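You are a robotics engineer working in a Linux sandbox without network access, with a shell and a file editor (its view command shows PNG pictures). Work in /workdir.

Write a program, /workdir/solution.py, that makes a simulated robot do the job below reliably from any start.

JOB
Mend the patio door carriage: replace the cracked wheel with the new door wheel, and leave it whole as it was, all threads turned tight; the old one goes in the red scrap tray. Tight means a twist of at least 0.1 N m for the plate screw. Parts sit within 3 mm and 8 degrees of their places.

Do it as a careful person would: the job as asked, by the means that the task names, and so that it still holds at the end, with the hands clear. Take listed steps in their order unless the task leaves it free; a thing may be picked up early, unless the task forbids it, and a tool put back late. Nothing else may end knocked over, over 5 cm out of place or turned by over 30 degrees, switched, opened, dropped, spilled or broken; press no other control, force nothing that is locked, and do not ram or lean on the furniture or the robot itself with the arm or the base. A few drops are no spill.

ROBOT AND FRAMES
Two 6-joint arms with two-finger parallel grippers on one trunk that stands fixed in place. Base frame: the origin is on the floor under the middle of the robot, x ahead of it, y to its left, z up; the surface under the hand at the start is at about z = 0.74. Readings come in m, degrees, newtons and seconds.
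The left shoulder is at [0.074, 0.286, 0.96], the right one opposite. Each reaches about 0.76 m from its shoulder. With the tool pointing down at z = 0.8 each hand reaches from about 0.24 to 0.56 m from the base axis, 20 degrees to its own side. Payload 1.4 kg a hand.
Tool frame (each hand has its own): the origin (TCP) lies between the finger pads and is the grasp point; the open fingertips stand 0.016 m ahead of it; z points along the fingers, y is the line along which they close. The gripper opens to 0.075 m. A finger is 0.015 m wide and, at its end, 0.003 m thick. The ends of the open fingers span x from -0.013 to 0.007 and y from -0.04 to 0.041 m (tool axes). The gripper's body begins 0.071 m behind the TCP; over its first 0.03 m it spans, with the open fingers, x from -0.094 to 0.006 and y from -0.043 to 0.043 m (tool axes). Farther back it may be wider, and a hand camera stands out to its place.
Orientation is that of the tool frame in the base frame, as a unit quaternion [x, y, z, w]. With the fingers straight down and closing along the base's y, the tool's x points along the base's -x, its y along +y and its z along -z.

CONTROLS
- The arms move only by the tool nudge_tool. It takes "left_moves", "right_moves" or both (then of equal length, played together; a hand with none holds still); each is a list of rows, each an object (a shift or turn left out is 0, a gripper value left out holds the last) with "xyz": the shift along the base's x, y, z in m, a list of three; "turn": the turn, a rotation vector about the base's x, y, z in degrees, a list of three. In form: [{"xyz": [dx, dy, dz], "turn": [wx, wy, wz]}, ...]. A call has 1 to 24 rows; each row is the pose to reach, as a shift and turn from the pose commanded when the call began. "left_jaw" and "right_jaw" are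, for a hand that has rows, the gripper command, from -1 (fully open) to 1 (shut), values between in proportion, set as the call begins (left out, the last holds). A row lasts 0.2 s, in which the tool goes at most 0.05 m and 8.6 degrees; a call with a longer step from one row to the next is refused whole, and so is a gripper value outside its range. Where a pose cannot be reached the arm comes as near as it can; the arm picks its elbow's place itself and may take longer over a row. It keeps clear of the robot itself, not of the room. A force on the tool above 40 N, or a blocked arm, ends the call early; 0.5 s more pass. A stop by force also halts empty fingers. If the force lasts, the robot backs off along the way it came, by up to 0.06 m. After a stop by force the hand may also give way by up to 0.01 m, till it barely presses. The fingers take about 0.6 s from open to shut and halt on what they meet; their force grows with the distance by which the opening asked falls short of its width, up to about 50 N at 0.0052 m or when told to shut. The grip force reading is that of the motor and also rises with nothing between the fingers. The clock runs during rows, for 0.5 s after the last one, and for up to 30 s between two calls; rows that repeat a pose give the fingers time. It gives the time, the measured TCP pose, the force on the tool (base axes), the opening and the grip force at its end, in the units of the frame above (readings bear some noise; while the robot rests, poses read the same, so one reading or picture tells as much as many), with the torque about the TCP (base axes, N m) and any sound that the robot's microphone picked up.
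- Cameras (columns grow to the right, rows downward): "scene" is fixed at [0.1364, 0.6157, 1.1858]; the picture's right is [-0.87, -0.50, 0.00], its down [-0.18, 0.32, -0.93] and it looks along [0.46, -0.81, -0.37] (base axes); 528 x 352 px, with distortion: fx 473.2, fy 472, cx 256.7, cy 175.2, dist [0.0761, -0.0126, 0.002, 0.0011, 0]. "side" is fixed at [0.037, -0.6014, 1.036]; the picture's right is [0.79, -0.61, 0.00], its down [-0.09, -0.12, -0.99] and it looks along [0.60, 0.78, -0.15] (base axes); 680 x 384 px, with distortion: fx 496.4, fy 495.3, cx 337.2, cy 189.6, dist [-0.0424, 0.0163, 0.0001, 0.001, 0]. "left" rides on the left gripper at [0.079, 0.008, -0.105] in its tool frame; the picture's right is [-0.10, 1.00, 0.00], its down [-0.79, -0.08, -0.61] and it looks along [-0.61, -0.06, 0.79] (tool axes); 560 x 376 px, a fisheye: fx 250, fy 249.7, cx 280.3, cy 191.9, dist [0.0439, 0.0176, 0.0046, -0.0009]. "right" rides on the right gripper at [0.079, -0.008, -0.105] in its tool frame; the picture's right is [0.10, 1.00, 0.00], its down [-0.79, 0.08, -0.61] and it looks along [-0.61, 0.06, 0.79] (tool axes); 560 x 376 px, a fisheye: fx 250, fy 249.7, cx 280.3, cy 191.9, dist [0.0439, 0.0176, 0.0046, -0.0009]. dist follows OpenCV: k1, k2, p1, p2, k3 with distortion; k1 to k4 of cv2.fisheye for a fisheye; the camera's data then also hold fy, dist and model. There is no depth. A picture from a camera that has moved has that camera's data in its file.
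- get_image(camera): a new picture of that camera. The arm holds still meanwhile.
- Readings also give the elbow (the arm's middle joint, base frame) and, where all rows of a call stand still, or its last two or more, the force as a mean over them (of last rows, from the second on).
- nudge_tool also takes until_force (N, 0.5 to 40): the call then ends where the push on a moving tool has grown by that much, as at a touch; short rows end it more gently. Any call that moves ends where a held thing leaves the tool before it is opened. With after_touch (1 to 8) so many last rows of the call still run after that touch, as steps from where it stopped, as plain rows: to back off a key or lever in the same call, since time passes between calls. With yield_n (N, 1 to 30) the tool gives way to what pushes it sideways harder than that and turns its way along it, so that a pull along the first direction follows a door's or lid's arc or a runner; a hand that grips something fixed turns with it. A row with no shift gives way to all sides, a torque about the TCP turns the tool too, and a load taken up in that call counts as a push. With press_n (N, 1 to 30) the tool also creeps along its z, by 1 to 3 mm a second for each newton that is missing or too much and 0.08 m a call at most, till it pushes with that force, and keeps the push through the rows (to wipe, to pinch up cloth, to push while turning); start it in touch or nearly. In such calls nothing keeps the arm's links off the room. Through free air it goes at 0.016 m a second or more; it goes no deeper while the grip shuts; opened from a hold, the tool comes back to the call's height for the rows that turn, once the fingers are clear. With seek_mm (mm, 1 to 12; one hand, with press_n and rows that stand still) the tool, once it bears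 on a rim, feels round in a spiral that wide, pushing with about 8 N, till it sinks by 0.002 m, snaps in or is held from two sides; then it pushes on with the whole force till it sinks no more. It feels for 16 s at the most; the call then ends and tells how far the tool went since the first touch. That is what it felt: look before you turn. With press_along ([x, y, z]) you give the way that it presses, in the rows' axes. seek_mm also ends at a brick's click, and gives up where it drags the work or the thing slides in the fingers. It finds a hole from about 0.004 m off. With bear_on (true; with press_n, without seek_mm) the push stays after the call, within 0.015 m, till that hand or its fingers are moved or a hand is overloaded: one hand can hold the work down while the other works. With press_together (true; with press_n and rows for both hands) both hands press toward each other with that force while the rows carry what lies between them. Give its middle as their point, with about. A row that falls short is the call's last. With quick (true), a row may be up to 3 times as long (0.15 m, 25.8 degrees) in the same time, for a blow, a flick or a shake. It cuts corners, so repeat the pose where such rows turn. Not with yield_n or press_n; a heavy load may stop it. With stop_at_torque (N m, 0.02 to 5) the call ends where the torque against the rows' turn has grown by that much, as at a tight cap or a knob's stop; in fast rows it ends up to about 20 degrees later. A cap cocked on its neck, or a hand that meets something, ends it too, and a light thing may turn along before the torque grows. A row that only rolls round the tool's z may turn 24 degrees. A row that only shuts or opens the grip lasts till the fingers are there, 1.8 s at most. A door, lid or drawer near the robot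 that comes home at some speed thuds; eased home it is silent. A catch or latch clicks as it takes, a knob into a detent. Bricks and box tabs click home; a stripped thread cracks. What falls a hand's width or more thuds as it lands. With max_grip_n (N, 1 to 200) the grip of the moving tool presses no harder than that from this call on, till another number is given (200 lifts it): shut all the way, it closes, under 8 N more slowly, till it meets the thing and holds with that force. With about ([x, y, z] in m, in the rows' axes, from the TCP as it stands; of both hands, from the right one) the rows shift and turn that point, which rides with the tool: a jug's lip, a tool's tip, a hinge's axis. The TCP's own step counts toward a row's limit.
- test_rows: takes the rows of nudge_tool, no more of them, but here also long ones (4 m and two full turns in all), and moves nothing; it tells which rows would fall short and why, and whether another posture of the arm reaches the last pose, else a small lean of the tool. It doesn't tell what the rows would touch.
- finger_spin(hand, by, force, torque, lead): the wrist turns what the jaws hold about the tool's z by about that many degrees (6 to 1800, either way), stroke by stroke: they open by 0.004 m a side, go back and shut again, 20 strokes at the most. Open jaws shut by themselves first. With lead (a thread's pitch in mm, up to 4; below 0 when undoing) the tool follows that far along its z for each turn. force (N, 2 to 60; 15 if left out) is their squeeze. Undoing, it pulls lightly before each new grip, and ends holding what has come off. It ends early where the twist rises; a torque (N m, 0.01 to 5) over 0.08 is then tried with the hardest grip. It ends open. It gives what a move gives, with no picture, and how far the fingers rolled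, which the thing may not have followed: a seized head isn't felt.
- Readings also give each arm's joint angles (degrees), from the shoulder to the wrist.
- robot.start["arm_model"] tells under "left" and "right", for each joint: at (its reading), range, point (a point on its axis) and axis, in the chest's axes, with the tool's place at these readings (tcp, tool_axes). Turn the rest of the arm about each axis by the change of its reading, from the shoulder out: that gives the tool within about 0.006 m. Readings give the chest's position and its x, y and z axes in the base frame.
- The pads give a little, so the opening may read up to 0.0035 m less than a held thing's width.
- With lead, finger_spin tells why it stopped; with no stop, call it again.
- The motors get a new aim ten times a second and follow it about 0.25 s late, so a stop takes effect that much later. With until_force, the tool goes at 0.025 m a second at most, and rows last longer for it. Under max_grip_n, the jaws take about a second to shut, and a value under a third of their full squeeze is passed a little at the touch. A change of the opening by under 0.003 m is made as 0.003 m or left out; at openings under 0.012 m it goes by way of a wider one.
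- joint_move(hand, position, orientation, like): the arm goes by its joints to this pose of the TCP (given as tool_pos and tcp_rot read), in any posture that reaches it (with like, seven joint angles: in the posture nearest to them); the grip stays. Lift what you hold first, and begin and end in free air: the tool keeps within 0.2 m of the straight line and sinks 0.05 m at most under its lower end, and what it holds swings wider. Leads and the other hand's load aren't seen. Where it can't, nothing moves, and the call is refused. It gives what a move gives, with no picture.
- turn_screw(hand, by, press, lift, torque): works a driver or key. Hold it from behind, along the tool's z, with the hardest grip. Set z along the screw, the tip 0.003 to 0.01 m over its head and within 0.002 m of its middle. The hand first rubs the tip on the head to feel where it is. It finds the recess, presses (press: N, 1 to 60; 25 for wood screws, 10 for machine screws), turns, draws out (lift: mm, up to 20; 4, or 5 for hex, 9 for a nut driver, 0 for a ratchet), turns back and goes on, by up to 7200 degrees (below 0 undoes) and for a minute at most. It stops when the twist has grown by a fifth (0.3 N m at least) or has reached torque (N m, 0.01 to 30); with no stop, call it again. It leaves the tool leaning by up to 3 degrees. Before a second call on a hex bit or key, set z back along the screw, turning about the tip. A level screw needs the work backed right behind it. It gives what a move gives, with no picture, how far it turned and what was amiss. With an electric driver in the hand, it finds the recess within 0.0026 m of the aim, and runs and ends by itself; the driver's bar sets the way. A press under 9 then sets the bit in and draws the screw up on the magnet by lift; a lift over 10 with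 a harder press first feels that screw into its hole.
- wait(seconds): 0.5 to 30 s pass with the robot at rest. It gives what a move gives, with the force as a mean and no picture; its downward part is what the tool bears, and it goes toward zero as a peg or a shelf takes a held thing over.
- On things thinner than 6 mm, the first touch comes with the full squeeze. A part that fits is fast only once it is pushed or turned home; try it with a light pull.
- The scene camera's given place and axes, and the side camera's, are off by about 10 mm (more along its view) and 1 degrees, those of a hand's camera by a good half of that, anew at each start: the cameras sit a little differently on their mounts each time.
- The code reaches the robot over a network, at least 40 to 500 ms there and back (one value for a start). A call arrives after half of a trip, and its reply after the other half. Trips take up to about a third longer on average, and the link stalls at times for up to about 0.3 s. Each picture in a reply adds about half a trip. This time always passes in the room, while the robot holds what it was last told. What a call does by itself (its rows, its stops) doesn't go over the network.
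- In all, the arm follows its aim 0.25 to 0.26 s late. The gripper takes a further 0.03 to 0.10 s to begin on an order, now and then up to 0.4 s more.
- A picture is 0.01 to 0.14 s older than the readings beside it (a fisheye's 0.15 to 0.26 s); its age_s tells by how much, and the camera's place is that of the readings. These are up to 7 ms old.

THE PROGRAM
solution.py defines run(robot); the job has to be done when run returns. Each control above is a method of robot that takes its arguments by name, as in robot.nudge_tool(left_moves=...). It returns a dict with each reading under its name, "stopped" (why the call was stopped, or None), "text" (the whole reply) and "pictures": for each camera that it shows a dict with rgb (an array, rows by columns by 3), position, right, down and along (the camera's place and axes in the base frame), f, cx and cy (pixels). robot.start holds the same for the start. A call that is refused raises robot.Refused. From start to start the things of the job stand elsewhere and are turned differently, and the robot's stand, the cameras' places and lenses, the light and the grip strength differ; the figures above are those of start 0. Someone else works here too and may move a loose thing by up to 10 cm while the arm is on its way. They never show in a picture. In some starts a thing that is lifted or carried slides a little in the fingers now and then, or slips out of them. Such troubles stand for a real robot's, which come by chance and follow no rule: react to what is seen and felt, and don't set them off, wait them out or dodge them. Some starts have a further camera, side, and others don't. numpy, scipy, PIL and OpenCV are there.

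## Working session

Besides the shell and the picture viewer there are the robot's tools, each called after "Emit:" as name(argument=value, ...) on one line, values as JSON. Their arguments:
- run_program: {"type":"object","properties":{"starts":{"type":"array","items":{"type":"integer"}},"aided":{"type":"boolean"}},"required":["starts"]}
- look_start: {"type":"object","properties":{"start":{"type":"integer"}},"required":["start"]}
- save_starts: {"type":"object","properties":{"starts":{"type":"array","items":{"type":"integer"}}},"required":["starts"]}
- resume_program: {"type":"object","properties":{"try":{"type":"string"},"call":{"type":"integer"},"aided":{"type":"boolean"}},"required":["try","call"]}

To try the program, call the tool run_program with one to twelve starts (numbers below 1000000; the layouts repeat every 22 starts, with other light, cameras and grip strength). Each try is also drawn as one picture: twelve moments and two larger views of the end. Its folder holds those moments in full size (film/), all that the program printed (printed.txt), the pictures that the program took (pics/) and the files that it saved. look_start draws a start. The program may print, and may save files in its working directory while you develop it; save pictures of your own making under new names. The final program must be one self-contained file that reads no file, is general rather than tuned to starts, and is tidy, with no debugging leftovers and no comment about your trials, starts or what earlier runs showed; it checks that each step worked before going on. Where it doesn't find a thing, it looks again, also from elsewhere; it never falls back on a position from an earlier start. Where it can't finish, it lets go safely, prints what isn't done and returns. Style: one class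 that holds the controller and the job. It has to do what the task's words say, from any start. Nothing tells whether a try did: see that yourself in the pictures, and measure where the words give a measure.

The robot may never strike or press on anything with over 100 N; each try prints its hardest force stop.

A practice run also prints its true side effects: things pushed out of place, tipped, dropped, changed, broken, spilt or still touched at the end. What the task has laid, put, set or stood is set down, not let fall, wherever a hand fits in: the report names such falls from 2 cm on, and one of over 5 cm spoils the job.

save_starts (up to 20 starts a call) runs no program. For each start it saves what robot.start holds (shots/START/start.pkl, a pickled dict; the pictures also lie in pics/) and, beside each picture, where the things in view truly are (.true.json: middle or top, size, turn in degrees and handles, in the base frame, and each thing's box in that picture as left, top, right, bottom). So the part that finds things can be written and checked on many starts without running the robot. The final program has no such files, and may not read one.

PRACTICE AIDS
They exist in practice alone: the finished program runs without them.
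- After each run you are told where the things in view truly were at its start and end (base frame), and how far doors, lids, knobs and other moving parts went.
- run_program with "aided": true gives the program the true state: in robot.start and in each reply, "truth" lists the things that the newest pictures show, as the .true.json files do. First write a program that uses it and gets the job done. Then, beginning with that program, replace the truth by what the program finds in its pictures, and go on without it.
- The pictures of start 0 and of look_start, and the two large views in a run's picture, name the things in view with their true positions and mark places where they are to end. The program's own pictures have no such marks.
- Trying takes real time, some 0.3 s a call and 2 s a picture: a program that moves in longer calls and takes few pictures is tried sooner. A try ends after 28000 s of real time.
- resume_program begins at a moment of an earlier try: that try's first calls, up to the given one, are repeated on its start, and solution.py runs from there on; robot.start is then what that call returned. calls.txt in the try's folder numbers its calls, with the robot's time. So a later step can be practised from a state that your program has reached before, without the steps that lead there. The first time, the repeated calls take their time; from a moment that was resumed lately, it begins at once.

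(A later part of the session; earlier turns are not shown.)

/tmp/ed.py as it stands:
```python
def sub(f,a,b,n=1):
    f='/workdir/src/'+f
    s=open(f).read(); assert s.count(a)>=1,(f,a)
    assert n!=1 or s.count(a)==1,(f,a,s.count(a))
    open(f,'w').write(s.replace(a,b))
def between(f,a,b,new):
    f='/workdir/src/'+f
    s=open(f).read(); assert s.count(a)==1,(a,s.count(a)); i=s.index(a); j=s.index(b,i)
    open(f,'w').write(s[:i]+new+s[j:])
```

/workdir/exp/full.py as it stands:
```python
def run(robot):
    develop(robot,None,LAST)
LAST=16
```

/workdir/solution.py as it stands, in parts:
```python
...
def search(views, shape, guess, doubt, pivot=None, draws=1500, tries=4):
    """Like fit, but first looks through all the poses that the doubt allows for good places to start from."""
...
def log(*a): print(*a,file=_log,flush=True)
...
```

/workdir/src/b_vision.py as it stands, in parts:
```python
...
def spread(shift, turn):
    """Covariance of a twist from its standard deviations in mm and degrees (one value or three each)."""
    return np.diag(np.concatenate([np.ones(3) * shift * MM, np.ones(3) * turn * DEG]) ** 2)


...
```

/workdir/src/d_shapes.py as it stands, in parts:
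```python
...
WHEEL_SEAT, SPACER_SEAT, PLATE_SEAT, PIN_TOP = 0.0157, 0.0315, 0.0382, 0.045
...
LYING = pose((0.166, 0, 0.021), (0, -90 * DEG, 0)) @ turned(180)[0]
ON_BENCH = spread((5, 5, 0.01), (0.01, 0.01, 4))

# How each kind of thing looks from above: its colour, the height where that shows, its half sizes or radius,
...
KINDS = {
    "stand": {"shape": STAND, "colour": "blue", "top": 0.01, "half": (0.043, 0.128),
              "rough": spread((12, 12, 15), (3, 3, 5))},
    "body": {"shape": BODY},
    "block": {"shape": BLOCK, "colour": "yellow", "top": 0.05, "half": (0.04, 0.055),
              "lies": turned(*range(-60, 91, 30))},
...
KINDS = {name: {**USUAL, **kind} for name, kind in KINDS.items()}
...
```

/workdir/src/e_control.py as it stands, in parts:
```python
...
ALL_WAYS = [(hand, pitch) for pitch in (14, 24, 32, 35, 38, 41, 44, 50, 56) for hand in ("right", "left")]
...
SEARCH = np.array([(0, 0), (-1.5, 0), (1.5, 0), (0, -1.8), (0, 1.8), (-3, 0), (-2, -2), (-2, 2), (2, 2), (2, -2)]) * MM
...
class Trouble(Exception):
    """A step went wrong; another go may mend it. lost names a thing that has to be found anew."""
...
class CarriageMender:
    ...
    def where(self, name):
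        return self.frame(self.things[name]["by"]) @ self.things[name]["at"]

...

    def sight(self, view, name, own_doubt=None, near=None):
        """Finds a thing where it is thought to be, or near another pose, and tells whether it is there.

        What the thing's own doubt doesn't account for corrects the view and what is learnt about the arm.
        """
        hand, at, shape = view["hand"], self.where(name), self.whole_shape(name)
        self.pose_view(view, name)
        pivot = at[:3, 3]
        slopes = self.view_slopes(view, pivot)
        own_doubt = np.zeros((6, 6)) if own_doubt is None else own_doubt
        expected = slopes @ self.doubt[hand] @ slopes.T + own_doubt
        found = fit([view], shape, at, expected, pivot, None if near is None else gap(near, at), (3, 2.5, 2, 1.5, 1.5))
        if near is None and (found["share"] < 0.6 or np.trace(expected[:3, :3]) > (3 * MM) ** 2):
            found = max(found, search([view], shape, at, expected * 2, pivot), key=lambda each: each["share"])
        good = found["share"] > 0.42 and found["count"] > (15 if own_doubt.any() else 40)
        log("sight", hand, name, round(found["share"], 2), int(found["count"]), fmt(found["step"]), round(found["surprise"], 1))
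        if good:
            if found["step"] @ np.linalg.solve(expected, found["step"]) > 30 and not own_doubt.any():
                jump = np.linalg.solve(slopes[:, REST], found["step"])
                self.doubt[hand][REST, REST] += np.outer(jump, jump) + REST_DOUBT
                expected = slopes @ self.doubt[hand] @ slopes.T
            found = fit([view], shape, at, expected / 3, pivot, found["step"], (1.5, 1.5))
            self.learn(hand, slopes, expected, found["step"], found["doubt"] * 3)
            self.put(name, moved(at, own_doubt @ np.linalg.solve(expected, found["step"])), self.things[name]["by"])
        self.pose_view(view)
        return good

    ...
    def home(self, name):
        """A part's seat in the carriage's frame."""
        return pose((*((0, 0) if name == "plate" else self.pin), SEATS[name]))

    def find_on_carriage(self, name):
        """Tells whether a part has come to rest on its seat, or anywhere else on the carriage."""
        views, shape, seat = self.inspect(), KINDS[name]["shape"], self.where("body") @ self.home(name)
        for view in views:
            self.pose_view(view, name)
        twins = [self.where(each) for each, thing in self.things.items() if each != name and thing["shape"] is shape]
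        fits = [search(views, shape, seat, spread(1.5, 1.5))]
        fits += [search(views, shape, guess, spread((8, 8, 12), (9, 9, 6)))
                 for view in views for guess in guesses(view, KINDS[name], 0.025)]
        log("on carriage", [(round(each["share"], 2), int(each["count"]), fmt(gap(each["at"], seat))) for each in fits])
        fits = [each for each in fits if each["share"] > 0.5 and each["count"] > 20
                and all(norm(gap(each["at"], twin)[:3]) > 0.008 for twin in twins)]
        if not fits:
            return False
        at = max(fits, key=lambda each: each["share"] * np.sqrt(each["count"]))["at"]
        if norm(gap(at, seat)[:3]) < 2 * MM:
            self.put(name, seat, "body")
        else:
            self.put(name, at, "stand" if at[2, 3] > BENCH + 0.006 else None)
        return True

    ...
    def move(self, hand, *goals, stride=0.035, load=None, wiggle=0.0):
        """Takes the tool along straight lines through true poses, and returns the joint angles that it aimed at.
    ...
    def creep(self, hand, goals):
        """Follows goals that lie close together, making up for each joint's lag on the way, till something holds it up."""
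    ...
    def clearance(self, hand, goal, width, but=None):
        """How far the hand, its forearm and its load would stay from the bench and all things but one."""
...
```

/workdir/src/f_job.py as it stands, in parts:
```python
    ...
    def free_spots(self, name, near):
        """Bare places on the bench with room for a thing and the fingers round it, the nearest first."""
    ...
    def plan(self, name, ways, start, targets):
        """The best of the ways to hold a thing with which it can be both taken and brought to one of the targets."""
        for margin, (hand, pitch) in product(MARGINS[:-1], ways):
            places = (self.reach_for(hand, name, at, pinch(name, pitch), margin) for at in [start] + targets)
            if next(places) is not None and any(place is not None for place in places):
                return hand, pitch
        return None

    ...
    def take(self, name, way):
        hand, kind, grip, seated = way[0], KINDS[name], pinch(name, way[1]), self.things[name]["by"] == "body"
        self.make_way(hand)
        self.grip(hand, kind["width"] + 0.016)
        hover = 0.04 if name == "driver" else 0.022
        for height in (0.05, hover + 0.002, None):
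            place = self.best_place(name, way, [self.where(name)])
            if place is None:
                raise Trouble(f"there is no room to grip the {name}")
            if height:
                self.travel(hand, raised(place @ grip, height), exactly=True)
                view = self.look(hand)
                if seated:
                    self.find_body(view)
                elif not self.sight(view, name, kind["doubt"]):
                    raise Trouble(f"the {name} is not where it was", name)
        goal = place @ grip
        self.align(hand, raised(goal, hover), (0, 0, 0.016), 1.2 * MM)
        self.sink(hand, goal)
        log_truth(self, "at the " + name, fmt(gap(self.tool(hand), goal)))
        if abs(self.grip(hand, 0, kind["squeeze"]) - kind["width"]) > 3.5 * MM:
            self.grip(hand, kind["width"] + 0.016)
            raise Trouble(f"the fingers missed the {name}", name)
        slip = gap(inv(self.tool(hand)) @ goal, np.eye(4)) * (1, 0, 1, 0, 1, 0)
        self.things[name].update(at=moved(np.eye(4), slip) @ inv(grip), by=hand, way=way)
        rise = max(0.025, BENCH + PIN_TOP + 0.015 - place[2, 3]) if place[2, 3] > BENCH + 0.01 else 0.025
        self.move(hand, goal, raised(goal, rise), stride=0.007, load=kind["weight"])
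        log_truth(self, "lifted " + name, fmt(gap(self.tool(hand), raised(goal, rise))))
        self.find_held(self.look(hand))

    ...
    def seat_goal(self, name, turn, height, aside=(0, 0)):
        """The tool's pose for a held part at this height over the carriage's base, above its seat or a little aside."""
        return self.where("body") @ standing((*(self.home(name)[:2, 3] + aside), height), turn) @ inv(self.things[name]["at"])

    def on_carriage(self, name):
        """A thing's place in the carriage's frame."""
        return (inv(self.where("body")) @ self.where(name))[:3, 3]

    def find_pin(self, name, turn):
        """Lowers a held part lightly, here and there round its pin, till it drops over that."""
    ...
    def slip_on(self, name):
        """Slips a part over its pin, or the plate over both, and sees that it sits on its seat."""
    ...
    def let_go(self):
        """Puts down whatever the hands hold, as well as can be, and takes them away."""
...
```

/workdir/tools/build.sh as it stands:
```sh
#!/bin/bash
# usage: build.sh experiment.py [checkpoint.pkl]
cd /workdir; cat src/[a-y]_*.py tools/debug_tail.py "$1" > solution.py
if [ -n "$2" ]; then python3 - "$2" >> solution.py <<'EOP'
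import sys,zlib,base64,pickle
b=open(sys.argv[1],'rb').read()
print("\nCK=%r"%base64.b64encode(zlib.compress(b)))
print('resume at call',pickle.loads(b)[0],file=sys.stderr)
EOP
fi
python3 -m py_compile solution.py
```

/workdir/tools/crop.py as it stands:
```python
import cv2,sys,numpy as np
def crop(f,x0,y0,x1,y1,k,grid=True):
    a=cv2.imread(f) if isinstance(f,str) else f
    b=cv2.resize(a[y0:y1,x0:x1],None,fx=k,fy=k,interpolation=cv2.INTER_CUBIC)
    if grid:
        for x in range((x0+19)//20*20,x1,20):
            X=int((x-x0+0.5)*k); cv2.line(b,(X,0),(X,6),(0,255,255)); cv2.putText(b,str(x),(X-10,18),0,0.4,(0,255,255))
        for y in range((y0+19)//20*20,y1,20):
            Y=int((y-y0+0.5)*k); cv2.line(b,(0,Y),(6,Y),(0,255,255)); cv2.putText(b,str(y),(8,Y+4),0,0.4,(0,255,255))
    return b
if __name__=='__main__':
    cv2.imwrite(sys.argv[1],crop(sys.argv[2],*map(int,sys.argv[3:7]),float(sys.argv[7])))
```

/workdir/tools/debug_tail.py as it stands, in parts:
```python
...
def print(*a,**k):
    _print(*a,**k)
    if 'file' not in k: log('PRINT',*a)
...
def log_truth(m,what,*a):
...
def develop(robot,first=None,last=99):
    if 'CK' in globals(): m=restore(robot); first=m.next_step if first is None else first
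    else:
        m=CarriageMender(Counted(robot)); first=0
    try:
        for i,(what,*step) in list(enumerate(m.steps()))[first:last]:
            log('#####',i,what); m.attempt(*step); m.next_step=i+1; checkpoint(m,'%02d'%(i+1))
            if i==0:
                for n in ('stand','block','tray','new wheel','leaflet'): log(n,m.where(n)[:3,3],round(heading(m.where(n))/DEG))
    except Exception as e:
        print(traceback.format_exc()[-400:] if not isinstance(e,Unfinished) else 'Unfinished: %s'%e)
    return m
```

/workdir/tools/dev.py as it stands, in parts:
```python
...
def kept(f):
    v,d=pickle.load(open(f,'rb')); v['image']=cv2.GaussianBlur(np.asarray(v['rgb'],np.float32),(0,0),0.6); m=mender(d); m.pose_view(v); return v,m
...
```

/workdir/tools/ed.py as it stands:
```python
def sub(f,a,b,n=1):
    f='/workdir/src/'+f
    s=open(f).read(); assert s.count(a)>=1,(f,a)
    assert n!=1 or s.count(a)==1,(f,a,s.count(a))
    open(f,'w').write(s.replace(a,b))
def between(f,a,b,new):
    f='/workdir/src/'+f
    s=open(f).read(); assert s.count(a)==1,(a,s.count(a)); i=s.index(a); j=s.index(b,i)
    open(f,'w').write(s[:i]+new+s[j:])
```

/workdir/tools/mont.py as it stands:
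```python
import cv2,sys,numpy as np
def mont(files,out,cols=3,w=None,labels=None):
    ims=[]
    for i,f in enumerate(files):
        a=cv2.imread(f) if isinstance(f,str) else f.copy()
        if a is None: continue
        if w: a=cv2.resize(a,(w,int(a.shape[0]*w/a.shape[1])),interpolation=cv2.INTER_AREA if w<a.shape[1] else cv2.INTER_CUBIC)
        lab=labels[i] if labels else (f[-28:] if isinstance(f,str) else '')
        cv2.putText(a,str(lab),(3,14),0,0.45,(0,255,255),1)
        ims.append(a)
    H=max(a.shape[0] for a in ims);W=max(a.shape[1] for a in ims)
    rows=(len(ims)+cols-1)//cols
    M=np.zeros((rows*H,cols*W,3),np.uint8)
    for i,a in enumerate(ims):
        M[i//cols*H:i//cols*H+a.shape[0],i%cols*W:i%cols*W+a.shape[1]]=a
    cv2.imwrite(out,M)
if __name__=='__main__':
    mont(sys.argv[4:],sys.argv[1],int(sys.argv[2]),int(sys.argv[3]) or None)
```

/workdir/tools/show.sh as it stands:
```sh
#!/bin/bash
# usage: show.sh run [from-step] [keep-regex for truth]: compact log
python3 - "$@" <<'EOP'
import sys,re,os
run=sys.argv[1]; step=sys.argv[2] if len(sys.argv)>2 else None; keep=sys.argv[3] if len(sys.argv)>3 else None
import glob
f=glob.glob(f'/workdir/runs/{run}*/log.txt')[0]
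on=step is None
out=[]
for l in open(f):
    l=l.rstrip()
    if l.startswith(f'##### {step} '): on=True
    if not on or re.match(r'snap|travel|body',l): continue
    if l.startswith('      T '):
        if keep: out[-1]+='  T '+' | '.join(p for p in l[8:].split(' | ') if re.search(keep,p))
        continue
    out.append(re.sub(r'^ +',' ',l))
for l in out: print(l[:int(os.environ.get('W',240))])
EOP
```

```bash
cd /workdir && grep "^TT" runs/057_start40/log.txt; for r in 031_start7 039_start41 034_start4 031_start16 026_start2; do echo $r; awk '/fit the plate/{on=1} on' runs/$r/log.txt | grep -A1 "^>>" | grep -v "^--" | paste - - | sed -E 's/^>> ([a-z ]{1,14}).*T /\1 /' | grep -o "^[a-z ]*\|e screw \[[^]]*\] [0-9]*" | tr '\n' ' ' | sed 's/e screw//g' | cut -c1-1500; echo; done
```

```text
TT start 318 [ 0.3  0.  40.7] [[0, -1, 51, 1]] [[0, 94, 46, 0], [5, -91, 47, 1]] 
TT plain 319 [-0.5  0.9 39.4] [[0, 0, 50, 1]] [[0, 94, 46, 0], [4, -91, 47, 1]] 
TT lifted 320 [ 0.1  1.6 39.9] [[0, 0, 50, 1]] [[0, 94, 46, 0], [5, -91, 47, 3]] 
TT waited 321 [ 0.1  0.8 40.1] [[0, 0, 50, 1]] [[0, 94, 46, 0], [8, -91, 47, 1]] 
TT lifted 322 [-0.1  0.9 42.1] [[0, 0, 52, 1]] [[0, 94, 46, 0], [8, -91, 49, 1]] 
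TT lifted 323 [-1.5 -0.7 49.1] [[-2, -1, 59, 1]] [[-1, 93, 51, 1], [6, -91, 55, 1]] 
TT waited 324 [-1.4 -0.7 49.3] [[-1, -1, 59, 1]] [[0, 93, 51, 1], [6, -91, 55, 1]] 
TT waited 325 [-1.3 -0.7 49.4] [[-1, -1, 59, 1]] [[0, 93, 51, 1], [6, -91, 56, 1]] 
TT waited 326 [-1.1 -0.6 49.5] [[-1, -1, 60, 1]] [[0, 93, 51, 1], [6, -91, 56, 2]] 
TT waited 327 [-0.9 -0.4 49.8] [[-1, -1, 60, 1]] [[0, 93, 51, 1], [5, -91, 56, 0]] 
TT shaken 328 [-1.3  0.7 52.8] [[-1, 0, 63, 1]] [[0, 94, 55, 1], [5, -91, 59, 1]] 
TT shaken 329 [-1.  -0.2 51.8] [[-1, -1, 62, 2]] [[0, 93, 53, 2], [7, -92, 58, 1]] 
TT shaken 330 [ 0.8  0.3 49.4] [[1, -1, 59, 1]] [[2, 93, 51, 1], [8, -92, 56, 3]] 
TT plain 331 [-0.6  0.5 39.7] [[-1, -1, 50, 1]] [[0, 94, 46, 0], [7, -91, 47, 1]] 
TT released 333 [-0.8  1.7 39.2] [[-1, 0, 49, 1]] [[0, 94, 46, 0], [7, -91, 47, 1]] 
TT waited 334 [-0.9  1.7 39. ] [[-1, 0, 49, 1]] [[0, 94, 46, 0], [7, -91, 47, 1]] 
TT waited 335 [-2.2  0.7 38.1] [[-1, 0, 48, 0]] [[0, 94, 46, 0], [7, -91, 47, 0]] 
TT waited 336 [-2.3  0.7 38. ] [[-1, 0, 48, 0]] [[0, 94, 46, 0], [11, -91, 47, 1]] 
TT waited 337 [-2.3  0.7 37.9] [[-1, -1, 48, 0]] [[0, 94, 46, 0], [16, -91, 47, 1]] 
TT waited 338 [-2.4  0.8 37.9] [[-1, -1, 48, 0]] [[0, 94, 46, 0], [16, -91, 47, 1]] 
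TT waited 339 [-2.4  0.8 37.8] [[-1, -1, 48, 0]] [[0, 94, 46, 0], [19, -91, 48, 1]] 
TT waited 340 [-2.4  0.8 37.8] [[-1, -1, 48, 0]] [[0, 94, 46, 0], [21, -91, 48, 1]] 
TT waited 341 [-2.4  0.8 37.8] [[-1, -1, 48, 0]] [[0, 94, 46, 0], [21, -91, 48, 1]] 
TT waited 342 [-2.4  0.8 37.8] [[-1, -1, 48, 0]] [[0, 94, 46, 0], [21, -91, 48, 1]] 
TT waited 343 [-2.4  0.8 37.7] [[-1, -1, 48, 0]] [[0, 94, 46, 0], [21, -91, 48, 1]] 
031_start7
at the plate  r wheel   [-126, 78, 8] 0  [-126, -110, 8] 0 lifted plate  r wheel   [-129, 77, 26] 0  [-130, -111, 26] 0 over the pin   r wheel   [1, 94, 51] 0  [2, -94, 52] 0 seeking  plate r wheel   [0, 94, 46] 0  [8, -94, 48] 1 seeking  plate r wheel   [0, 94, 46] 0  [10, -91, 47] 2 pushed  r wheel   [0, 94, 46] 0  [10, -91, 47] 2 pushed  r wheel   [0, 94, 46] 0  [12, -90, 47] 2 pushed  r wheel   [0, 94, 46] 0  [11, -90, 47] 2 seated plate  r wheel   [0, 94, 46] 0  [12, -90, 47] 0 lifted driver  r wheel   [0, 94, 46] 0  [0, -94, 46] 0 at the bar  dr r wheel   [0, 94, 46] 0  [0, -94, 46] 0 pinched  r wheel   [0, 94, 46] 0  [0, -94, 46] 0 watched  drive r wheel   [0, 94, 46] 0  [0, -94, 46] 0 watched  drive r wheel   [0, 94, 46] 0  [0, -94, 46] 0 over th r wheel   [0, 94, 46] 0  [0, -94, 46] 0 down  driver r wheel   [0, 94, 46] 0  [0, -94, 46] 0 set in  driver r wheel   [0, 94, 46] 0  [0, -94, 46] 0 watched  drive r wheel   [0, 94, 46] 0  [0, -94, 46] 0 running  r wheel   [0, 94, 46] 0  [0, -94, 45] 0 running  r wheel   [0, 94, 46] 0  [0, -94, 44] 0 running  r wheel   [0, 94, 46] 0  [0, -94, 43] 0 running  r wheel   [0, 94, 46] 0  [0, -94, 42] 0 running  r wheel   [0, 94, 46] 0  [0, -94, 42] 0 running  r wheel   [0, 94, 46] 0  [0, -94, 42] 0 running  r wheel   [0, 94, 46] 0  [0, -94, 42] 0 watched  drive r wheel   [0, 94, 46] 0  [0, -94, 42] 0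 eased  r wheel   [0, 94, 46] 0  [0, -94, 42] 0 drawn  r wheel   [0, 94, 46] 0  [0, -94, 42] 0 off th  r wheel   [0, 94, 46] 0  [0, -94

039_start41
at the plate  r wheel   [-114, -29, 8] 0  [-114, -217, 8] 0 lifted plate  r wheel   [-116, -29, 27] 1  [-116, -217, 27] 1 over the pin   r wheel   [2, 93, 53] 0  [1, -94, 52] 0 seeking  plate r wheel   [8, 94, 47] 0  [2, -93, 47] 0 seeking  plate r wheel   [8, 98, 47] 2  [0, -94, 46] 0 pushed  r wheel   [9, 98, 47] 1  [0, -94, 46] 0 pushed  r wheel   [9, 97, 47] 2  [0, -94, 46] 0 pushed  r wheel   [8, 97, 47] 1  [0, -94, 46] 0 pushed  r wheel   [11, 97, 47] 3  [0, -94, 46] 0 seated plate  r wheel   [10, 97, 47] 3  [0, -94, 46] 0 stowed  r wheel   [13, 97, 48] 2  [0, -94, 46] 0 lifted driver  r wheel   [9, 97, 49] 2  [0, -94, 46] 0 at the bar  dr r wheel   [5, 97, 50] 0  [0, -94, 46] 0 pinched  r wheel   [5, 97, 50] 0  [0, -94, 46] 0 watched  drive r wheel   [5, 97, 50] 0  [0, -94, 46] 0 watched  drive r wheel   [5, 97, 50] 0  [0, -94, 46] 0 over th r wheel   [5, 97, 50] 0  [0, -94, 46] 0 down  driver r wheel   [5, 97, 50] 0  [0, -94, 46] 0 rubbed  driver r wheel   [4, 97, 50] 1  [0, -94, 46] 0 set in  driver r wheel   [2, 95, 46] 20  [0, -94, 46] 0 watched  drive r wheel   [2, 95, 46] 20  [0, -94, 46] 0 running  r wheel   [2, 95, 46] 20  [0, -94, 45] 0 running  r wheel   [2, 95, 46] 20  [0, -94, 44] 0 running  r wheel   [2, 95, 46] 20  [0, -94, 43] 0 running  r wheel   [2, 95, 46] 20  [0, -94, 42] 0 running  r wheel   [2, 95, 46] 20  [0, -94, 42] 0 running  r wheel   [2, 95, 46] 20  [0, -94, 42] 0 watched  drive r wheel   [2, 95, 46] 20  [0, -94, 42] 0 eased  r wheel   [2, 95

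034_start4
at the plate  r wheel   [-124, 76, 8] 0  [-125, -112, 8] 0 lifted plate  r wheel   [-127, 75, 26] 0  [-128, -113, 26] 0 over the pin   r wheel   [0, 95, 55] 0  [0, -93, 55] 0 seeking  plate r wheel   [4, 98, 47] 1  [0, -94, 46] 0 seeking  plate r wheel   [4, 98, 47] 1  [0, -94, 46] 0 pushed  r wheel   [5, 98, 47] 1  [0, -94, 46] 0 pushed  r wheel   [6, 98, 47] 2  [0, -94, 46] 0 pushed  r wheel   [4, 97, 47] 1  [0, -94, 46] 0 seated plate  r wheel   [5, 98, 47] 1  [0, -94, 46] 0 stowed  r wheel   [0, 94, 46] 0  [0, -94, 46] 0 lifted driver  r wheel   [0, 94, 46] 0  [0, -94, 46] 0 at the bar  dr r wheel   [0, 94, 46] 0  [0, -94, 46] 0 pinched  r wheel   [0, 94, 46] 0  [0, -94, 46] 0 at the bar  dr r wheel   [0, 94, 46] 0  [0, -94, 46] 0 pinched  r wheel   [0, 94, 46] 0  [0, -94, 46] 0 watched  drive r wheel   [0, 94, 46] 0  [0, -94, 46] 0 watched  drive r wheel   [0, 94, 46] 0  [0, -94, 46] 0 over th r wheel   [0, 94, 46] 0  [0, -94, 46] 0 down  driver r wheel   [0, 94, 46] 0  [0, -94, 46] 0 set in  driver r wheel   [0, 94, 46] 0  [0, -94, 46] 0 watched  drive r wheel   [0, 94, 46] 0  [0, -94, 46] 0 running  r wheel   [0, 94, 46] 0  [0, -94, 45] 0 running  r wheel   [0, 94, 46] 0  [0, -94, 44] 0 running  r wheel   [0, 94, 46] 0  [0, -94, 43] 0 running  r wheel   [0, 94, 46] 0  [0, -94, 42] 0 running  r wheel   [0, 94, 46] 0  [0, -94, 42] 0 watched  drive r wheel   [0, 94, 46] 0  [0, -94, 42] 0 eased  r wheel   [0, 94, 46] 0  [0, -94, 42] 0 drawn  r wheel   [0, 94, 46] 0  [0, -9

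031_start16
at the plate  r wheel   [-159, -73, 8] 0  [-159, -262, 8] 0 lifted plate  r wheel   [-160, -74, 25] 1  [-160, -262, 26] 1 over the pin   r wheel   [2, 94, 52] 0  [2, -94, 52] 0 seeking  plate r wheel   [6, 97, 47] 1  [0, -94, 46] 0 pushed  r wheel   [6, 98, 47] 2  [0, -94, 46] 0 pushed  r wheel   [6, 97, 47] 2  [0, -94, 46] 0 pushed  r wheel   [5, 97, 47] 0  [0, -94, 46] 0 seated plate  r wheel   [4, 99, 47] 1  [0, -94, 46] 0 lifted driver  r wheel   [0, -94, 46] 0 at the bar  dr r wheel   [4, 99, 47] 1  [0, -94, 46] 0 pinched  r wheel   [4, 99, 47] 1  [0, -94, 46] 0 watched  drive r wheel   [4, 99, 47] 1  [0, -94, 46] 0 watched  drive r wheel   [4, 99, 47] 1  [0, -94, 46] 0 over th r wheel   [4, 99, 47] 1  [0, -94, 46] 0 down  driver r wheel   [4, 99, 47] 1  [0, -94, 46] 0 set in  driver r wheel   [4, 99, 47] 1  [0, -94, 46] 0 watched  drive r wheel   [6, 99, 47] 1  [0, -94, 46] 0 running  r wheel   [5, 99, 47] 1  [0, -94, 45] 0 running  r wheel   [7, 99, 47] 0  [0, -94, 44] 0 running  r wheel   [5, 99, 47] 0  [0, -94, 43] 0 running  r wheel   [5, 99, 47] 1  [0, -94, 42] 0 running  r wheel   [3, 99, 47] 1  [0, -94, 42] 0 running  r wheel   [0, 94, 46] 0  [0, -94, 42] 0 watched  drive r wheel   [0, 94, 46] 0  [0, -94, 42] 0 eased  r wheel   [0, 94, 46] 0  [0, -94, 42] 0 drawn  r wheel   [0, 94, 46] 0  [0, -94, 42] 0 off th  r wheel   [0, 94, 46] 0  [0, -94, 42] 0 watched  drive r wheel   [0, 94, 46] 0  [0, -94, 42] 0 watched  drive r wheel   [0, 94, 46] 0  [0, -94, 42] 0 over

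026_start2
at the plate  r wheel   [-116, 145, 8] 0  [-116, -43, 8] 0 lifted plate  r wheel   [-117, 144, 22] 1  [-116, -44, 23] 1 over the pin   r wheel   [2, 94, 52] 0  [2, -94, 52] 0 seeking  plate r wheel   [5, 97, 47] 2  [0, -94, 46] 0 seeking  plate r wheel   [5, 98, 47] 1  [0, -94, 46] 0 pushed  r wheel   [5, 98, 47] 2  [0, -94, 46] 0 pushed  r wheel   [4, 97, 47] 2  [0, -94, 46] 0 pushed  r wheel   [4, 97, 47] 1  [0, -94, 46] 0 seated plate  r wheel   [5, 97, 47] 0  [0, -94, 46] 0 lifted driver  r wheel   [0, 94, 46] 0  [0, -94, 46] 0 at the bar  dr r wheel   [0, 94, 46] 0  [0, -94, 46] 0 pinched  r wheel   [0, 94, 46] 0  [0, -94, 46] 0 at the bar  dr r wheel   [0, 94, 46] 0  [0, -94, 46] 0 pinched  r wheel   [0, 94, 46] 0  [0, -94, 46] 0 over th r wheel   [0, 94, 46] 0  [0, -94, 46] 0 down  driver r wheel   [0, 94, 46] 0  [0, -94, 46] 0 set in  driver r wheel   [0, 94, 46] 0  [0, -94, 46] 0 running  r wheel   [0, 94, 46] 0  [0, -94, 45] 0 running  r wheel   [0, 94, 46] 0  [0, -94, 43] 0 running  r wheel   [0, 94, 46] 0  [0, -94, 42] 0 running  r wheel   [0, 94, 46] 0  [0, -94, 42] 0 eased  r wheel   [0, 94, 46] 0  [0, -94, 42] 0 drawn  r wheel   [0, 94, 46] 0  [0, -94, 42] 0 off th  r wheel   [0, 94, 46] 0  [0, -94, 42] 0 over th r wheel   [0, 94, 46] 0  [0, -94, 42] 0 down  driver r wheel   [0, 94, 46] 0  [0, -94, 42] 0 set in  driver r wheel   [0, 94, 46] 0  [0, -94, 42] 0 running  r wheel   [0, 94, 45] 0  [0, -94, 42] 0 running  r wheel   [0, 94, 43] 0  [0, -94, 42] 0 runnin
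```

```bash
cd /workdir && cat > /tmp/p.py <<'EOF'
exec(open('tools/ed.py').read())
between('e_control.py','    def creep(self','    def clearance(self','')
between('f_job.py','    def find_pin(self','    def slip_on(self','''    def find_pin(self, name, turn):
        """Lowers a held part lightly, here and there round its pin, till it drops over that.

        The plate goes down in one stroke and isn't shaken, since its screws hang loose in it.
        """
        weight, drift = KINDS[name]["weight"], np.zeros(2)
        strokes = [(PLATE_SEAT, 1.5, 0)] if name == "plate" else [(PIN_TOP - 0.003, push, 0.6) for push in (0, 0.6)]
        for count, aside in enumerate(SEARCH):
            if count:
                self.move("right", self.seat_goal(name, turn, PIN_TOP + 0.007, aside - drift), stride=0.004,
                          load=weight, wiggle=0.6)
            for height, push, wiggle in strokes:
                self.move("right", self.seat_goal(name, turn, height, aside - drift), stride=0.003 if wiggle else 0.005,
                          load=weight - push, wiggle=wiggle)
                log_truth(self, "seeking")
                if self.on_carriage(name)[2] < PIN_TOP - 0.0025:
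                    return
            drift += 0.6 * ((self.on_carriage(name) - self.home(name)[:3, 3])[:2] - aside)
        raise Trouble(f"the {name} doesn't find the pin")

''')
EOF
python3 /tmp/p.py; W=200 tools/show.sh 039_start25 7 'r wheel' | cut -c1-200 | head -90
```

```text
##### 7 fit the new wheel
plan new wheel None
plan aside new wheel ('right', 32) 6
 play 200 left 21 [2.1, 0.8, -0.9, 0.1, -0.2, -0.2] [0.0, 0.5, 0.3] 0.0572
 play 201 right 3 [-0.4, -0.4, -1.1, -0.2, 0.2, -0.1] [0.2, -0.4, 0.1] 0.0591  {'max_grip_n': 200, 'right_jaw': -0.5733333333333333}
 play 202 right 24 [0.2, -1.7, 1.4, 0.1, 0.2, 0.1] [-1.8, -1.6, -0.4] 0.0591
 play 203 right 11 [-0.4, -0.4, -1.2, -0.1, 0.1, -0.0] [-0.6, -0.1, 0.4] 0.0591
sight right stand 0.78 84 [-0.1, -0.1, -0.0, 0.0, 0.1, -0.1] 0.5
sight right new wheel 0.82 61 [-0.8, -0.3, 0.2, 0.1, -0.1, -0.0] 0.3
 play 205 right 14 [1.0, 0.2, 1.2, 0.1, -0.1, -0.1] [0.8, 1.0, 0.3] 0.0591
sight right stand 0.75 113 [0.0, 0.1, 0.1, 0.0, 0.1, -0.0] 0.4
sight right new wheel 0.77 56 [-0.3, -0.2, 0.2, 0.1, -0.1, -0.0] 0.4
 align [2.1 0.6 2.9]
 play 207 right 13 [-0.6, -0.5, -1.6, -0.1, 0.1, -0.1] [0.0, 0.0, -0.2] 0.0591
 align [-0.6 -0.6 -1.7]
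 play 208 right 6 [0.9, 0.3, 5.6, 0.1, -0.2, 0.0] [1.0, 0.2, 0.1] 0.0591
 sink [-0.9, -0.3, -5.6, -0.1, 0.2, -0.0]
 play 209 right 2 [1.0, 0.1, 5.0, 0.1, -0.3, -0.1] [-0.1, -0.1, -0.3] 0.0591
 sink [-0.3, 0.0, -1.1, -0.1, 0.2, 0.1]
 play 210 right 2 [0.7, -0.3, 3.6, 0.1, -0.2, -0.1] [-1.4, -1.1, 0.2] 0.0591
 sink [0.1, 0.5, 1.0, 0.0, -0.1, 0.0]
>> at the new wheel [-0.1, -0.5, -1.0, -0.0, 0.1, -0.0]  T r wheel [92, 100, 8] 0 | r wheel [-6, -40, 24] 0
 play 211 right 7 [1.0, 0.2, 2.4, 0.0, -0.2, -0.0] [-0.5, -0.5, -0.1] 0.0414  {'max_grip_n': 25, 'right_jaw': 1.0}
 play 212 right 8 [-4.0, -2.0, -9.7, -0.6, 0.9, 0.1] [-0.5, -0.1, -0.4] 0.0414
>> lifted new wheel [-3.8, -2.2, -9.7, -0.6, 0.8, 0.1]  new wheel@[87.7, 97.2, 17.4]  T r wheel [89, 97, 25] 1 | r wheel [-6, -40, 24] 0
sight right stand 0.77 121 [-0.0, -0.1, 0.4, -0.0, 0.1, 0.0] 1.3
refine new wheel 1 0.66 40 [-2.3, -1.5, 1.8, 0.1, -0.1, -0.0] 5
 play 214 right 24 [88.3, -33.2, 20.0, -0.2, -0.0, -9.5] [0.3, 0.7, 0.0] 0.0 stopped in row 9 (right hand): the held thing left the tool; the commanded pose is now the measured one  stopped in row 9 (
 play 215 right 3 [0.3, 0.3, -0.7, -0.2, 0.1, 0.1] [-0.1, -0.1, -0.5] 0.0568  {'max_grip_n': 200, 'right_jaw': -0.52}
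PRINT Trying again: the new wheel slipped out of the fingers.
 play 216 right 7 [-0.6, -0.4, -4.8, -0.4, 0.3, 0.2] [-0.1, -0.4, -1.2] 0.0568
 play 217 right 9 [1.1, 1.2, 1.9, 0.2, -0.5, 0.3] [-0.8, -0.9, -0.5] 0.0568
sight right stand 0.9 616 [0.7, -0.9, -0.4, -0.0, 0.0, -0.1] 2.1
 play 219 right 15 [0.7, -0.0, -1.2, -0.2, 0.8, 0.4] [1.2, 0.0, -0.2] 0.0568
sight right stand 0.83 606 [-0.7, 0.6, 0.6, -0.0, -0.0, 0.1] 1.7
on carriage [(0.17, 22, [-1.0, -0.3, -1.4, 0.1, -0.4, 0.0]), (0.14, 15, [-110.5, -8.9, 38.8, 6.9, -1.8, -2.4]), (0.19, 16, [-110.7, -83.1, 43.2, -16.0, -5.1, -2.4]), (0.46, 8, [268.7, -291.6, -7.6, 2.
plan new wheel None
plan aside new wheel ('left', 14) 5
 play 221 right 17 [1.3, 0.2, 1.0, -0.4, 0.2, 0.0] [2.9, 0.2, 0.5] 0.0568
 play 222 left 3 [0.1, 0.2, 0.0, 0.0, -0.0, -0.1] [-0.7, 0.0, 0.3] 0.0602  {'max_grip_n': 200, 'left_jaw': -0.5733333333333333}
 play 223 left 24 [-0.1, -0.6, 0.6, 0.3, 0.1, -0.3] [0.5, -1.0, -0.4] 0.0602
 play 224 left 8 [0.1, 1.3, -0.6, 0.0, 0.1, 0.1] [-4.5, 2.3, -0.5] 0.0602
sight left stand 0.62 371 [-0.6, 0.2, 0.1, -0.2, -0.0, -0.1] 1.3
sight left new wheel 0.41 26 [5.7, 9.3, -0.1, -0.0, -0.0, 1.1] 2.5
PRINT Trying again: the new wheel is not where it was.
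 play 226 left 21 [1.4, 1.0, 2.0, 0.2, -0.2, 0.1] [1.2, 0.4, 0.1] 0.0602
 play 227 right 18 [2.2, 0.3, 4.1, -0.1, -0.6, 0.2] [-0.9, -0.7, -0.1] 0.0568
sight right stand 0.86 588 [0.5, -0.1, -0.4, 0.0, 0.0, -0.0] 0.8
 play 229 right 15 [0.3, -0.3, -1.6, -0.1, 0.5, 0.2] [1.1, 0.7, 0.0] 0.0568
sight right stand 0.82 599 [-0.5, 0.5, 0.4, -0.0, 0.0, 0.1] 1.0
on carriage [(0.18, 23, [-1.5, -0.4, -1.5, -0.2, -0.3, -0.0]), (0.15, 15, [-111.2, -7.3, 38.9, 8.2, -1.2, -2.4]), (0.51, 59, [191.0, 73.2, -15.8, -7.2, 20.7, -2.4]), (0.77, 78, [4.3, -80.5, -0.6, -0.7
plan new wheel None
plan aside new wheel None 5
PRINT Unfinished: the new wheel can't be brought within reach
```

```bash
cd /workdir && cat tools/dev.py; ls runs/039_start25/v_22*.pkl; awk '/##### 7/{on=1} on' runs/039_start25/log.txt | grep -n "spot\|on carriage" | cut -c1-400; python3 - <<'EOF'
import pickle,cv2,numpy as np
ims=[]
for n in (218,220,225,228,230):
    try:
        v,_=pickle.load(open(f'runs/039_start25/v_{n}.pkl','rb')); ims.append(np.asarray(v['rgb'])[...,::-1])
    except Exception as e: print(n,e)
while len(ims)%2: ims.append(ims[0]*0)
cv2.imwrite('/tmp/a.png',np.vstack([np.hstack(ims[i:i+2]) for i in range(0,len(ims),2)]))
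EOF
```

```text
import sys,glob,json,pickle,time,os
_fs=sorted(glob.glob('/workdir/src/[a-y]_*.py'))
exec(''.join(open(f).read() for f in _fs))
np.set_printoptions(precision=4,suppress=True,linewidth=170)
sys.path.insert(0,'/workdir/tools')
from mont import mont
from crop import crop
def load(f):
    d=json.load(open(f[:-4]+'.json')); d['rgb']=cv2.imread(f)[...,::-1].copy(); d['file']=f
    return make_view(d)
def draw(view,items,k=3,roi=None,pad=15,col=(0,255,0)):
    pts=[project(view,apply(at,visible_edges(view,sh,at)[0])) for sh,at in items]
    allp=np.vstack(pts+[np.zeros((0,2))])
    H,W=view['rgb'].shape[:2]
    if roi is None:
        roi=(0,0,W,H) if not len(allp) else (int(max(0,allp[:,0].min()-pad)),int(max(0,allp[:,1].min()-pad)),int(min(W,allp[:,0].max()+pad)),int(min(H,allp[:,1].max()+pad)))
    if k>20: k=min(k/(roi[2]-roi[0]),0.75*k/(roi[3]-roi[1]))
    b=crop(np.ascontiguousarray(view['rgb'][...,::-1]),*roi,k)
    for i,p in enumerate(pts):
        for u in p:
            cv2.circle(b,tuple(np.round(((u-roi[:2]+0.5)*k-0.5)*16).astype(int).tolist()),16,[col,(255,0,255),(0,255,255),(255,255,0)][i%4],-1,cv2.LINE_AA,4)
    return b
def fmt(g): return np.round(np.r_[g[:3]/MM,g[3:]/DEG],2)
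def bundle(make,D,views,ats,free,iters=6,doubt=None,reach=2,shared=False,quiet=False):
    """refine dims D[free] and per-view (or shared) poses"""
    D=dict(D); ats=[a.copy() for a in ats]
    nv=1 if shared else len(views)
    P=np.linalg.inv(spread(20,10) if doubt is None else doubt)
    for it in range(iters):
        sh=make(D); shs=[make({**D,k:D[k]+1e-7}) for k in free]
        n=len(free)+6*nv; H=np.zeros((n,n)); g=np.zeros(n); res=[]
        for i,(v,at) in enumerate(zip(views,ats)):
            j=0 if shared else i
            eye=v['pose'][:3,3]; le=apply(inv(at),eye)
            E=edge_points(sh,le); pts=apply(at,E[:,:3]); keep=in_sight(v,pts)&~hidden(eye,pts,sh,at)
            if keep.sum()<3: continue
            pts=pts[keep]; u=project(v,pts); t=unit(project(v,pts+1e-5*E[keep,3:]@at[:3,:3].T)-u); nn=t[:,::-1]*(1,-1)
            off,w=find_edges(v,u,nn,reach); w=w/(1+(off/(0.4*reach))**2)**2
            J=np.zeros((len(u),n))
            for a,s2 in enumerate(shs):
                E2=edge_points(s2,le)
                if len(E2)==len(E): J[:,a]=((project(v,apply(at,E2[keep,:3]))-u)*nn).sum(1)/1e-7
            for a in range(6):
                J[:,len(free)+6*j+a]=((project(v,apply(twist(1e-6*np.eye(6)[a],at[:3,3]),pts))-u)*nn).sum(1)/1e-6
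            H+=J.T@(J*w[:,None]); g+=J.T@(w*off); res.append((w*off**2).sum()/w.sum())
        for j in range(nv): H[len(free)+6*j:len(free)+6*j+6,len(free)+6*j:len(free)+6*j+6]+=P
        H[np.arange(len(free)),np.arange(len(free))]+=1/.005**2
        x=np.linalg.solve(H,g)
        for a,k in enumerate(free): D[k]+=x[a]
        for i in range(len(views)):
            j=0 if shared else i
            ats[i]=moved(ats[i],x[len(free)+6*j:len(free)+6*j+6])
    sd=np.sqrt(np.diag(np.linalg.inv(H)))
    if not quiet: print('rms',round(float(np.sqrt(np.mean(res))),3),' '.join(f'{k}={D[k]*1000:.2f}({sd[a]*1000:.2f})' for a,k in enumerate(free)))
    return D,ats
def layout(s):
    th={}
    for k in (s,s+22,s-22):
        for f in glob.glob(f'/workdir/shots/{k}/pics/*.true.json'):
            for t in json.load(open(f))['things']:
                n=t['name']
                if n=='door wheel' and t['centre'][2]<0.755: n='new'
                th[n]=t
    return th
def mender(d):
    m=CarriageMender.__new__(CarriageMender); m.__dict__.update(d); m.things={n:{**KINDS[n],'way':None,**t} for n,t in m.things.items()}; m.__dict__.setdefault('used_spots',[]); return m
def kept(f):
    v,d=pickle.load(open(f,'rb')); v['image']=cv2.GaussianBlur(np.asarray(v['rgb'],np.float32),(0,0),0.6); m=mender(d); m.pose_view(v); return v,m
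def ck(f): return mender(pickle.load(open(f,'rb'))[1])
def log(*a): print(*a)
def log_view(*a): pass
runs/039_start25/v_220.pkl
runs/039_start25/v_225.pkl
runs/039_start25/v_228.pkl
49:on carriage [(0.17, 22, [-1.0, -0.3, -1.4, 0.1, -0.4, 0.0]), (0.14, 15, [-110.5, -8.9, 38.8, 6.9, -1.8, -2.4]), (0.19, 16, [-110.7, -83.1, 43.2, -16.0, -5.1, -2.4]), (0.46, 8, [268.7, -291.6, -7.6, 2.0, 0.8, -2.4]), (0.28, 25, [211.6, -226.6, -4.0, 9.0, 11.8, -2.5]), (0.74, 49, [-3.7, 91.7, -4.1, -14.4, -1.8, -2.4]), (0.39, 25, [227.3, 99.4, -9.2, 2.2, 1.0, -2.4])]
72:on carriage [(0.18, 23, [-1.5, -0.4, -1.5, -0.2, -0.3, -0.0]), (0.15, 15, [-111.2, -7.3, 38.9, 8.2, -1.2, -2.4]), (0.51, 59, [191.0, 73.2, -15.8, -7.2, 20.7, -2.4]), (0.77, 78, [4.3, -80.5, -0.6, -0.7, -2.1, -2.4]), (0.34, 31, [215.8, -227.0, -4.1, 5.9, 16.9, -2.4]), (0.45, 24, [229.0, 99.2, -11.3, -1.9, 1.7, -2.4]), (0.41, 24, [-18.1, 66.6, -15.2, -2.2, -14.6, -2.5])]
```

View /tmp/a.png

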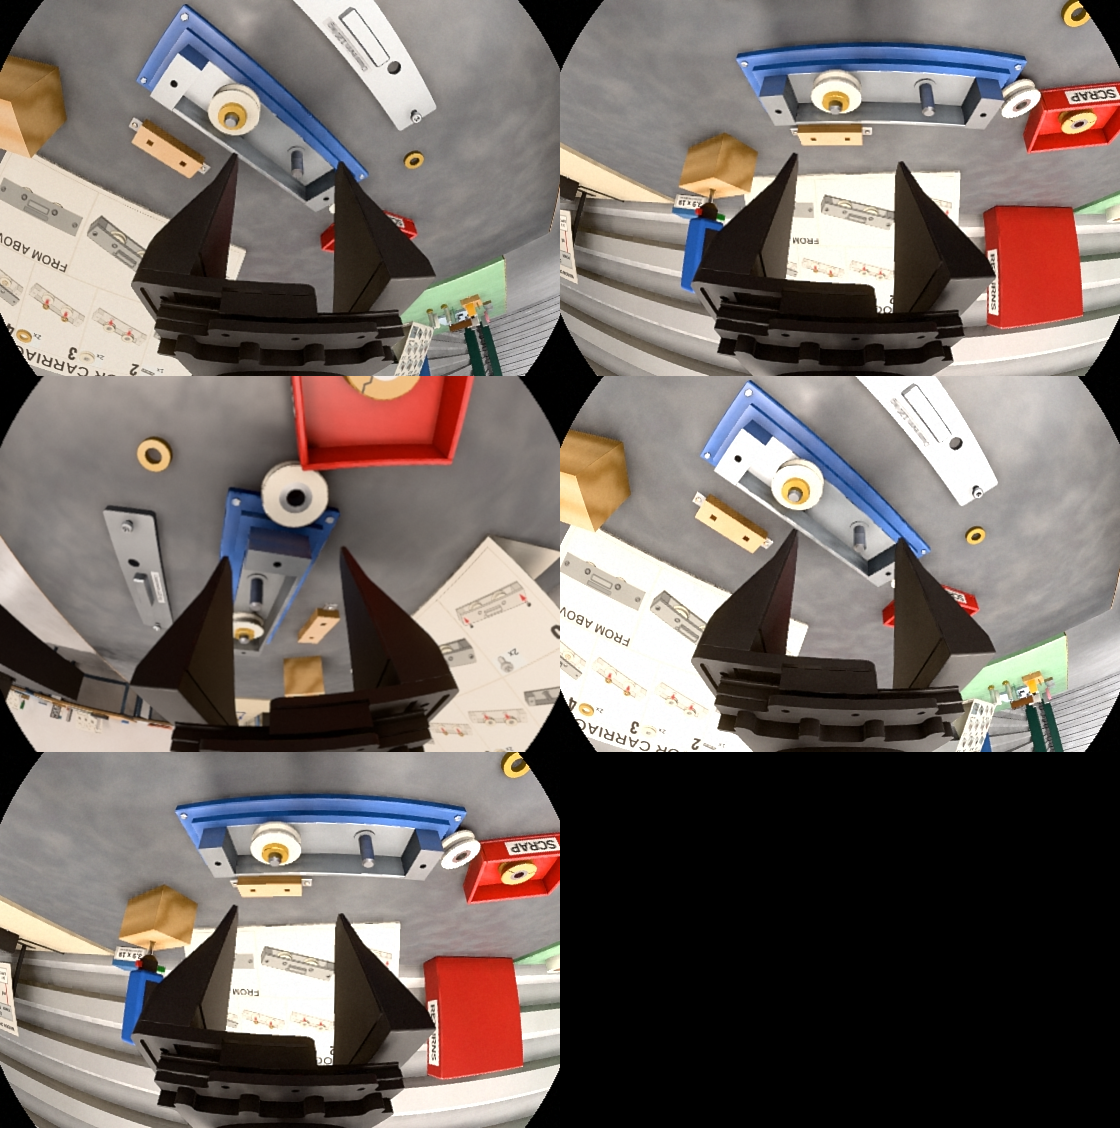

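```bash
cd /workdir && cat > /tmp/t.py <<'EOF'
exec(open('tools/dev.py').read())
for D in (ON_BENCH,spread(6,6),spread(8,10)):
    v,m=kept('runs/039_start25/v_225.pkl')
    m.sight(v,'stand'); print(m.where('new wheel')[:3,3],m.where('new wheel')[:3,2])
    print(m.sight(v,'new wheel',D),m.where('new wheel')[:3,3],m.where('new wheel')[:3,2], m.where('new wheel')@[0,0,.008,1])
    spots=m.free_spots('new wheel',np.array([.39,.02]))
    print(m.plan('new wheel',ALL_WAYS,m.where('new wheel'),spots))
EOF
python3 /tmp/t.py; grep -h "on carriage" runs/*/log.txt | python3 -c "
import sys
for l in sys.stdin:
    L=eval(l[12:].replace('np.float64','')); print([(a,b,[round(x) for x in c[:5]]) for a,b,c in L if a>0.45 and b>20])"
```

```text
sight left stand 0.62 371 [-0.6   0.22  0.11 -0.16 -0.03 -0.07] 1.3
[0.4733 0.028  0.7516] [-0.0262  0.2485  0.9683]
sight left new wheel 0.41 26 [ 5.71  9.31 -0.13 -0.03 -0.01  1.06] 2.5
False [0.4733 0.028  0.7516] [-0.0262  0.2485  0.9683] [0.473  0.03   0.7594 1.    ]
('left', 14)
sight left stand 0.62 371 [-0.6   0.22  0.11 -0.16 -0.03 -0.07] 1.3
[0.4733 0.028  0.7516] [-0.0262  0.2485  0.9683]
sight left new wheel 0.88 57 [ 6.58  6.21 -6.72  0.15  1.33 -0.34] 1.8
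True [0.4797 0.0343 0.7452] [0.0002 0.2489 0.9685] [0.4797 0.0363 0.7529 1.    ]
('left', 14)
sight left stand 0.62 371 [-0.6   0.22  0.11 -0.16 -0.03 -0.07] 1.3
[0.4733 0.028  0.7516] [-0.0262  0.2485  0.9683]
sight left new wheel 0.88 58 [ 6.57  6.23 -6.7   0.19  1.38 -0.35] 1.0
True [0.4798 0.0342 0.745 ] [0.0001 0.2465 0.9691] [0.4798 0.0362 0.7528 1.    ]
('left', 14)
[(0.65, 215, [-93, -5, -28, 0, -1]), (0.65, 215, [-93, -5, -28, 0, -1]), (0.48, 78, [250, -23, -39, 1, 1])]
[(0.64, 212, [-93, -5, -28, 0, -2]), (0.64, 212, [-93, -5, -28, 0, -2]), (0.52, 89, [251, -23, -40, 1, 2])]
[(0.65, 214, [-94, 9, -28, 0, 0]), (0.65, 214, [-94, 9, -27, 0, 0]), (0.48, 137, [-90, -46, -27, 0, -1]), (0.51, 87, [251, -23, -41, 1, 4])]
[(0.6, 200, [-95, 19, -27, 0, 2]), (0.51, 148, [-94, -26, -27, 0, 2]), (0.65, 219, [-95, 21, -27, 0, 1])]
[(0.46, 222, [0, 0, -7, 0, 0]), (0.57, 201, [-95, 27, -27, 0, 2]), (0.48, 141, [-95, -25, -27, 0, 2]), (0.64, 230, [-95, 31, -28, 0, 2])]
[(0.57, 206, [-96, 34, -27, 0, 3]), (0.5, 155, [-97, -10, -27, 0, 3]), (0.63, 232, [-96, 38, -27, 0, 2]), (0.46, 77, [250, -23, -39, 0, 1])]
[(0.6, 227, [-97, 46, -27, 0, 4]), (0.63, 240, [-97, 49, -27, 0, 2]), (0.46, 77, [251, -23, -38, 0, -2]), (0.47, 143, [258, 175, -35, 2, 30])]
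[(0.74, 49, [-4, 92, -4, -14, -2])]
[(0.51, 59, [191, 73, -16, -7, 21]), (0.77, 78, [4, -80, -1, -1, -2])]
[(0.78, 79, [-24, 172, -32, 1, -1]), (0.77, 77, [-24, 172, -32, 1, -1]), (0.55, 27, [74, 148, -6, 9, -10])]
[(0.87, 128, [-132, -17, -38, 0, 0]), (0.88, 129, [-132, -16, -38, 0, 0]), (0.59, 65, [345, -418, 28, 2, 25])]
```

```bash
cd /workdir && cat > /tmp/p.py <<'EOF'
exec(open('tools/ed.py').read())
sub('e_control.py','''    def sight(self, view, name, own_doubt=None, near=None):''','''    def sight(self, view, name, own_doubt=None, near=None, share=0.42):''')
sub('e_control.py','''        good = found["share"] > 0.42 and found["count"] > (15 if own_doubt.any() else 40)''','''        good = found["share"] > share and found["count"] > (15 if own_doubt.any() else 40)''')
sub('f_job.py','''                elif not self.sight(view, name, kind["doubt"]):
                    raise Trouble(f"the {name} is not where it was", name)''','''                elif not (self.sight(view, name, kind["doubt"]) or self.sight(view, name, ASKEW, share=0.62)):
                    raise Trouble(f"the {name} is not where it was", name)''')
sub('d_shapes.py','''ON_BENCH = spread((5, 5, 0.01), (0.01, 0.01, 4))
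''','''# The doubt about a thing that stands flat on the bench, and about one that may lean on something.
ON_BENCH, ASKEW = spread((5, 5, 0.01), (0.01, 0.01, 4)), spread(6, 7)
''')
sub('e_control.py','''        fits = [each for each in fits if each["share"] > 0.5 and each["count"] > 20
''','''        fits = [each for each in fits if each["share"] > 0.56 and each["count"] > 20
''')
EOF
python3 /tmp/p.py
cat > tools/final.py <<'EOF'
import glob,re,py_compile
s=''.join(open(f).read() for f in sorted(glob.glob('/workdir/src/[a-y]_*.py')))
L=[l for l in s.split('\n') if not re.match(r'\s*log(_view|_play|_truth)?\(',l)]
open('/workdir/solution.py','w').write('\n'.join(L))
py_compile.compile('/workdir/solution.py',doraise=True)
print(len(L),'lines; longest',max(map(len,L)),'; log left:',[l for l in L if re.search(r'\blog(_\w+)?\(|fmt\(',l) and 'np.log' not in l])
EOF
python3 tools/final.py; python3 -m pyflakes solution.py 2>&1 | head; awk 'length>120' solution.py | wc -l; awk 'length>125' solution.py
```

```text
1730 lines; longest 126 ; log left: []
python3.13: No module named pyflakes
20
        return self.where("body") @ standing((*(self.home(name)[:2, 3] + aside), height), turn) @ inv(self.things[name]["at"])
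        ends = apply(self.where("driver"), [[(side * x, 0.004, 0.1025) for x in (0.0235, 0.025, 0.0265)] for side in (-1, 1)])
```

```bash
cd /workdir && python3 - <<'EOF'
s=open('tools/debug_tail.py').read()
s=s.replace("""        print(traceback.format_exc()[-400:] if not isinstance(e,Unfinished) else 'Unfinished: %s'%e)
""","""        print(traceback.format_exc()[-400:] if not isinstance(e,Unfinished) else 'Unfinished: %s'%e)
        if isinstance(e,Unfinished): log('##### 99 let go'); m.let_go()
""")
open('tools/debug_tail.py','w').write(s)
EOF
tools/build.sh exp/full.py
```

```text
(no output)
```

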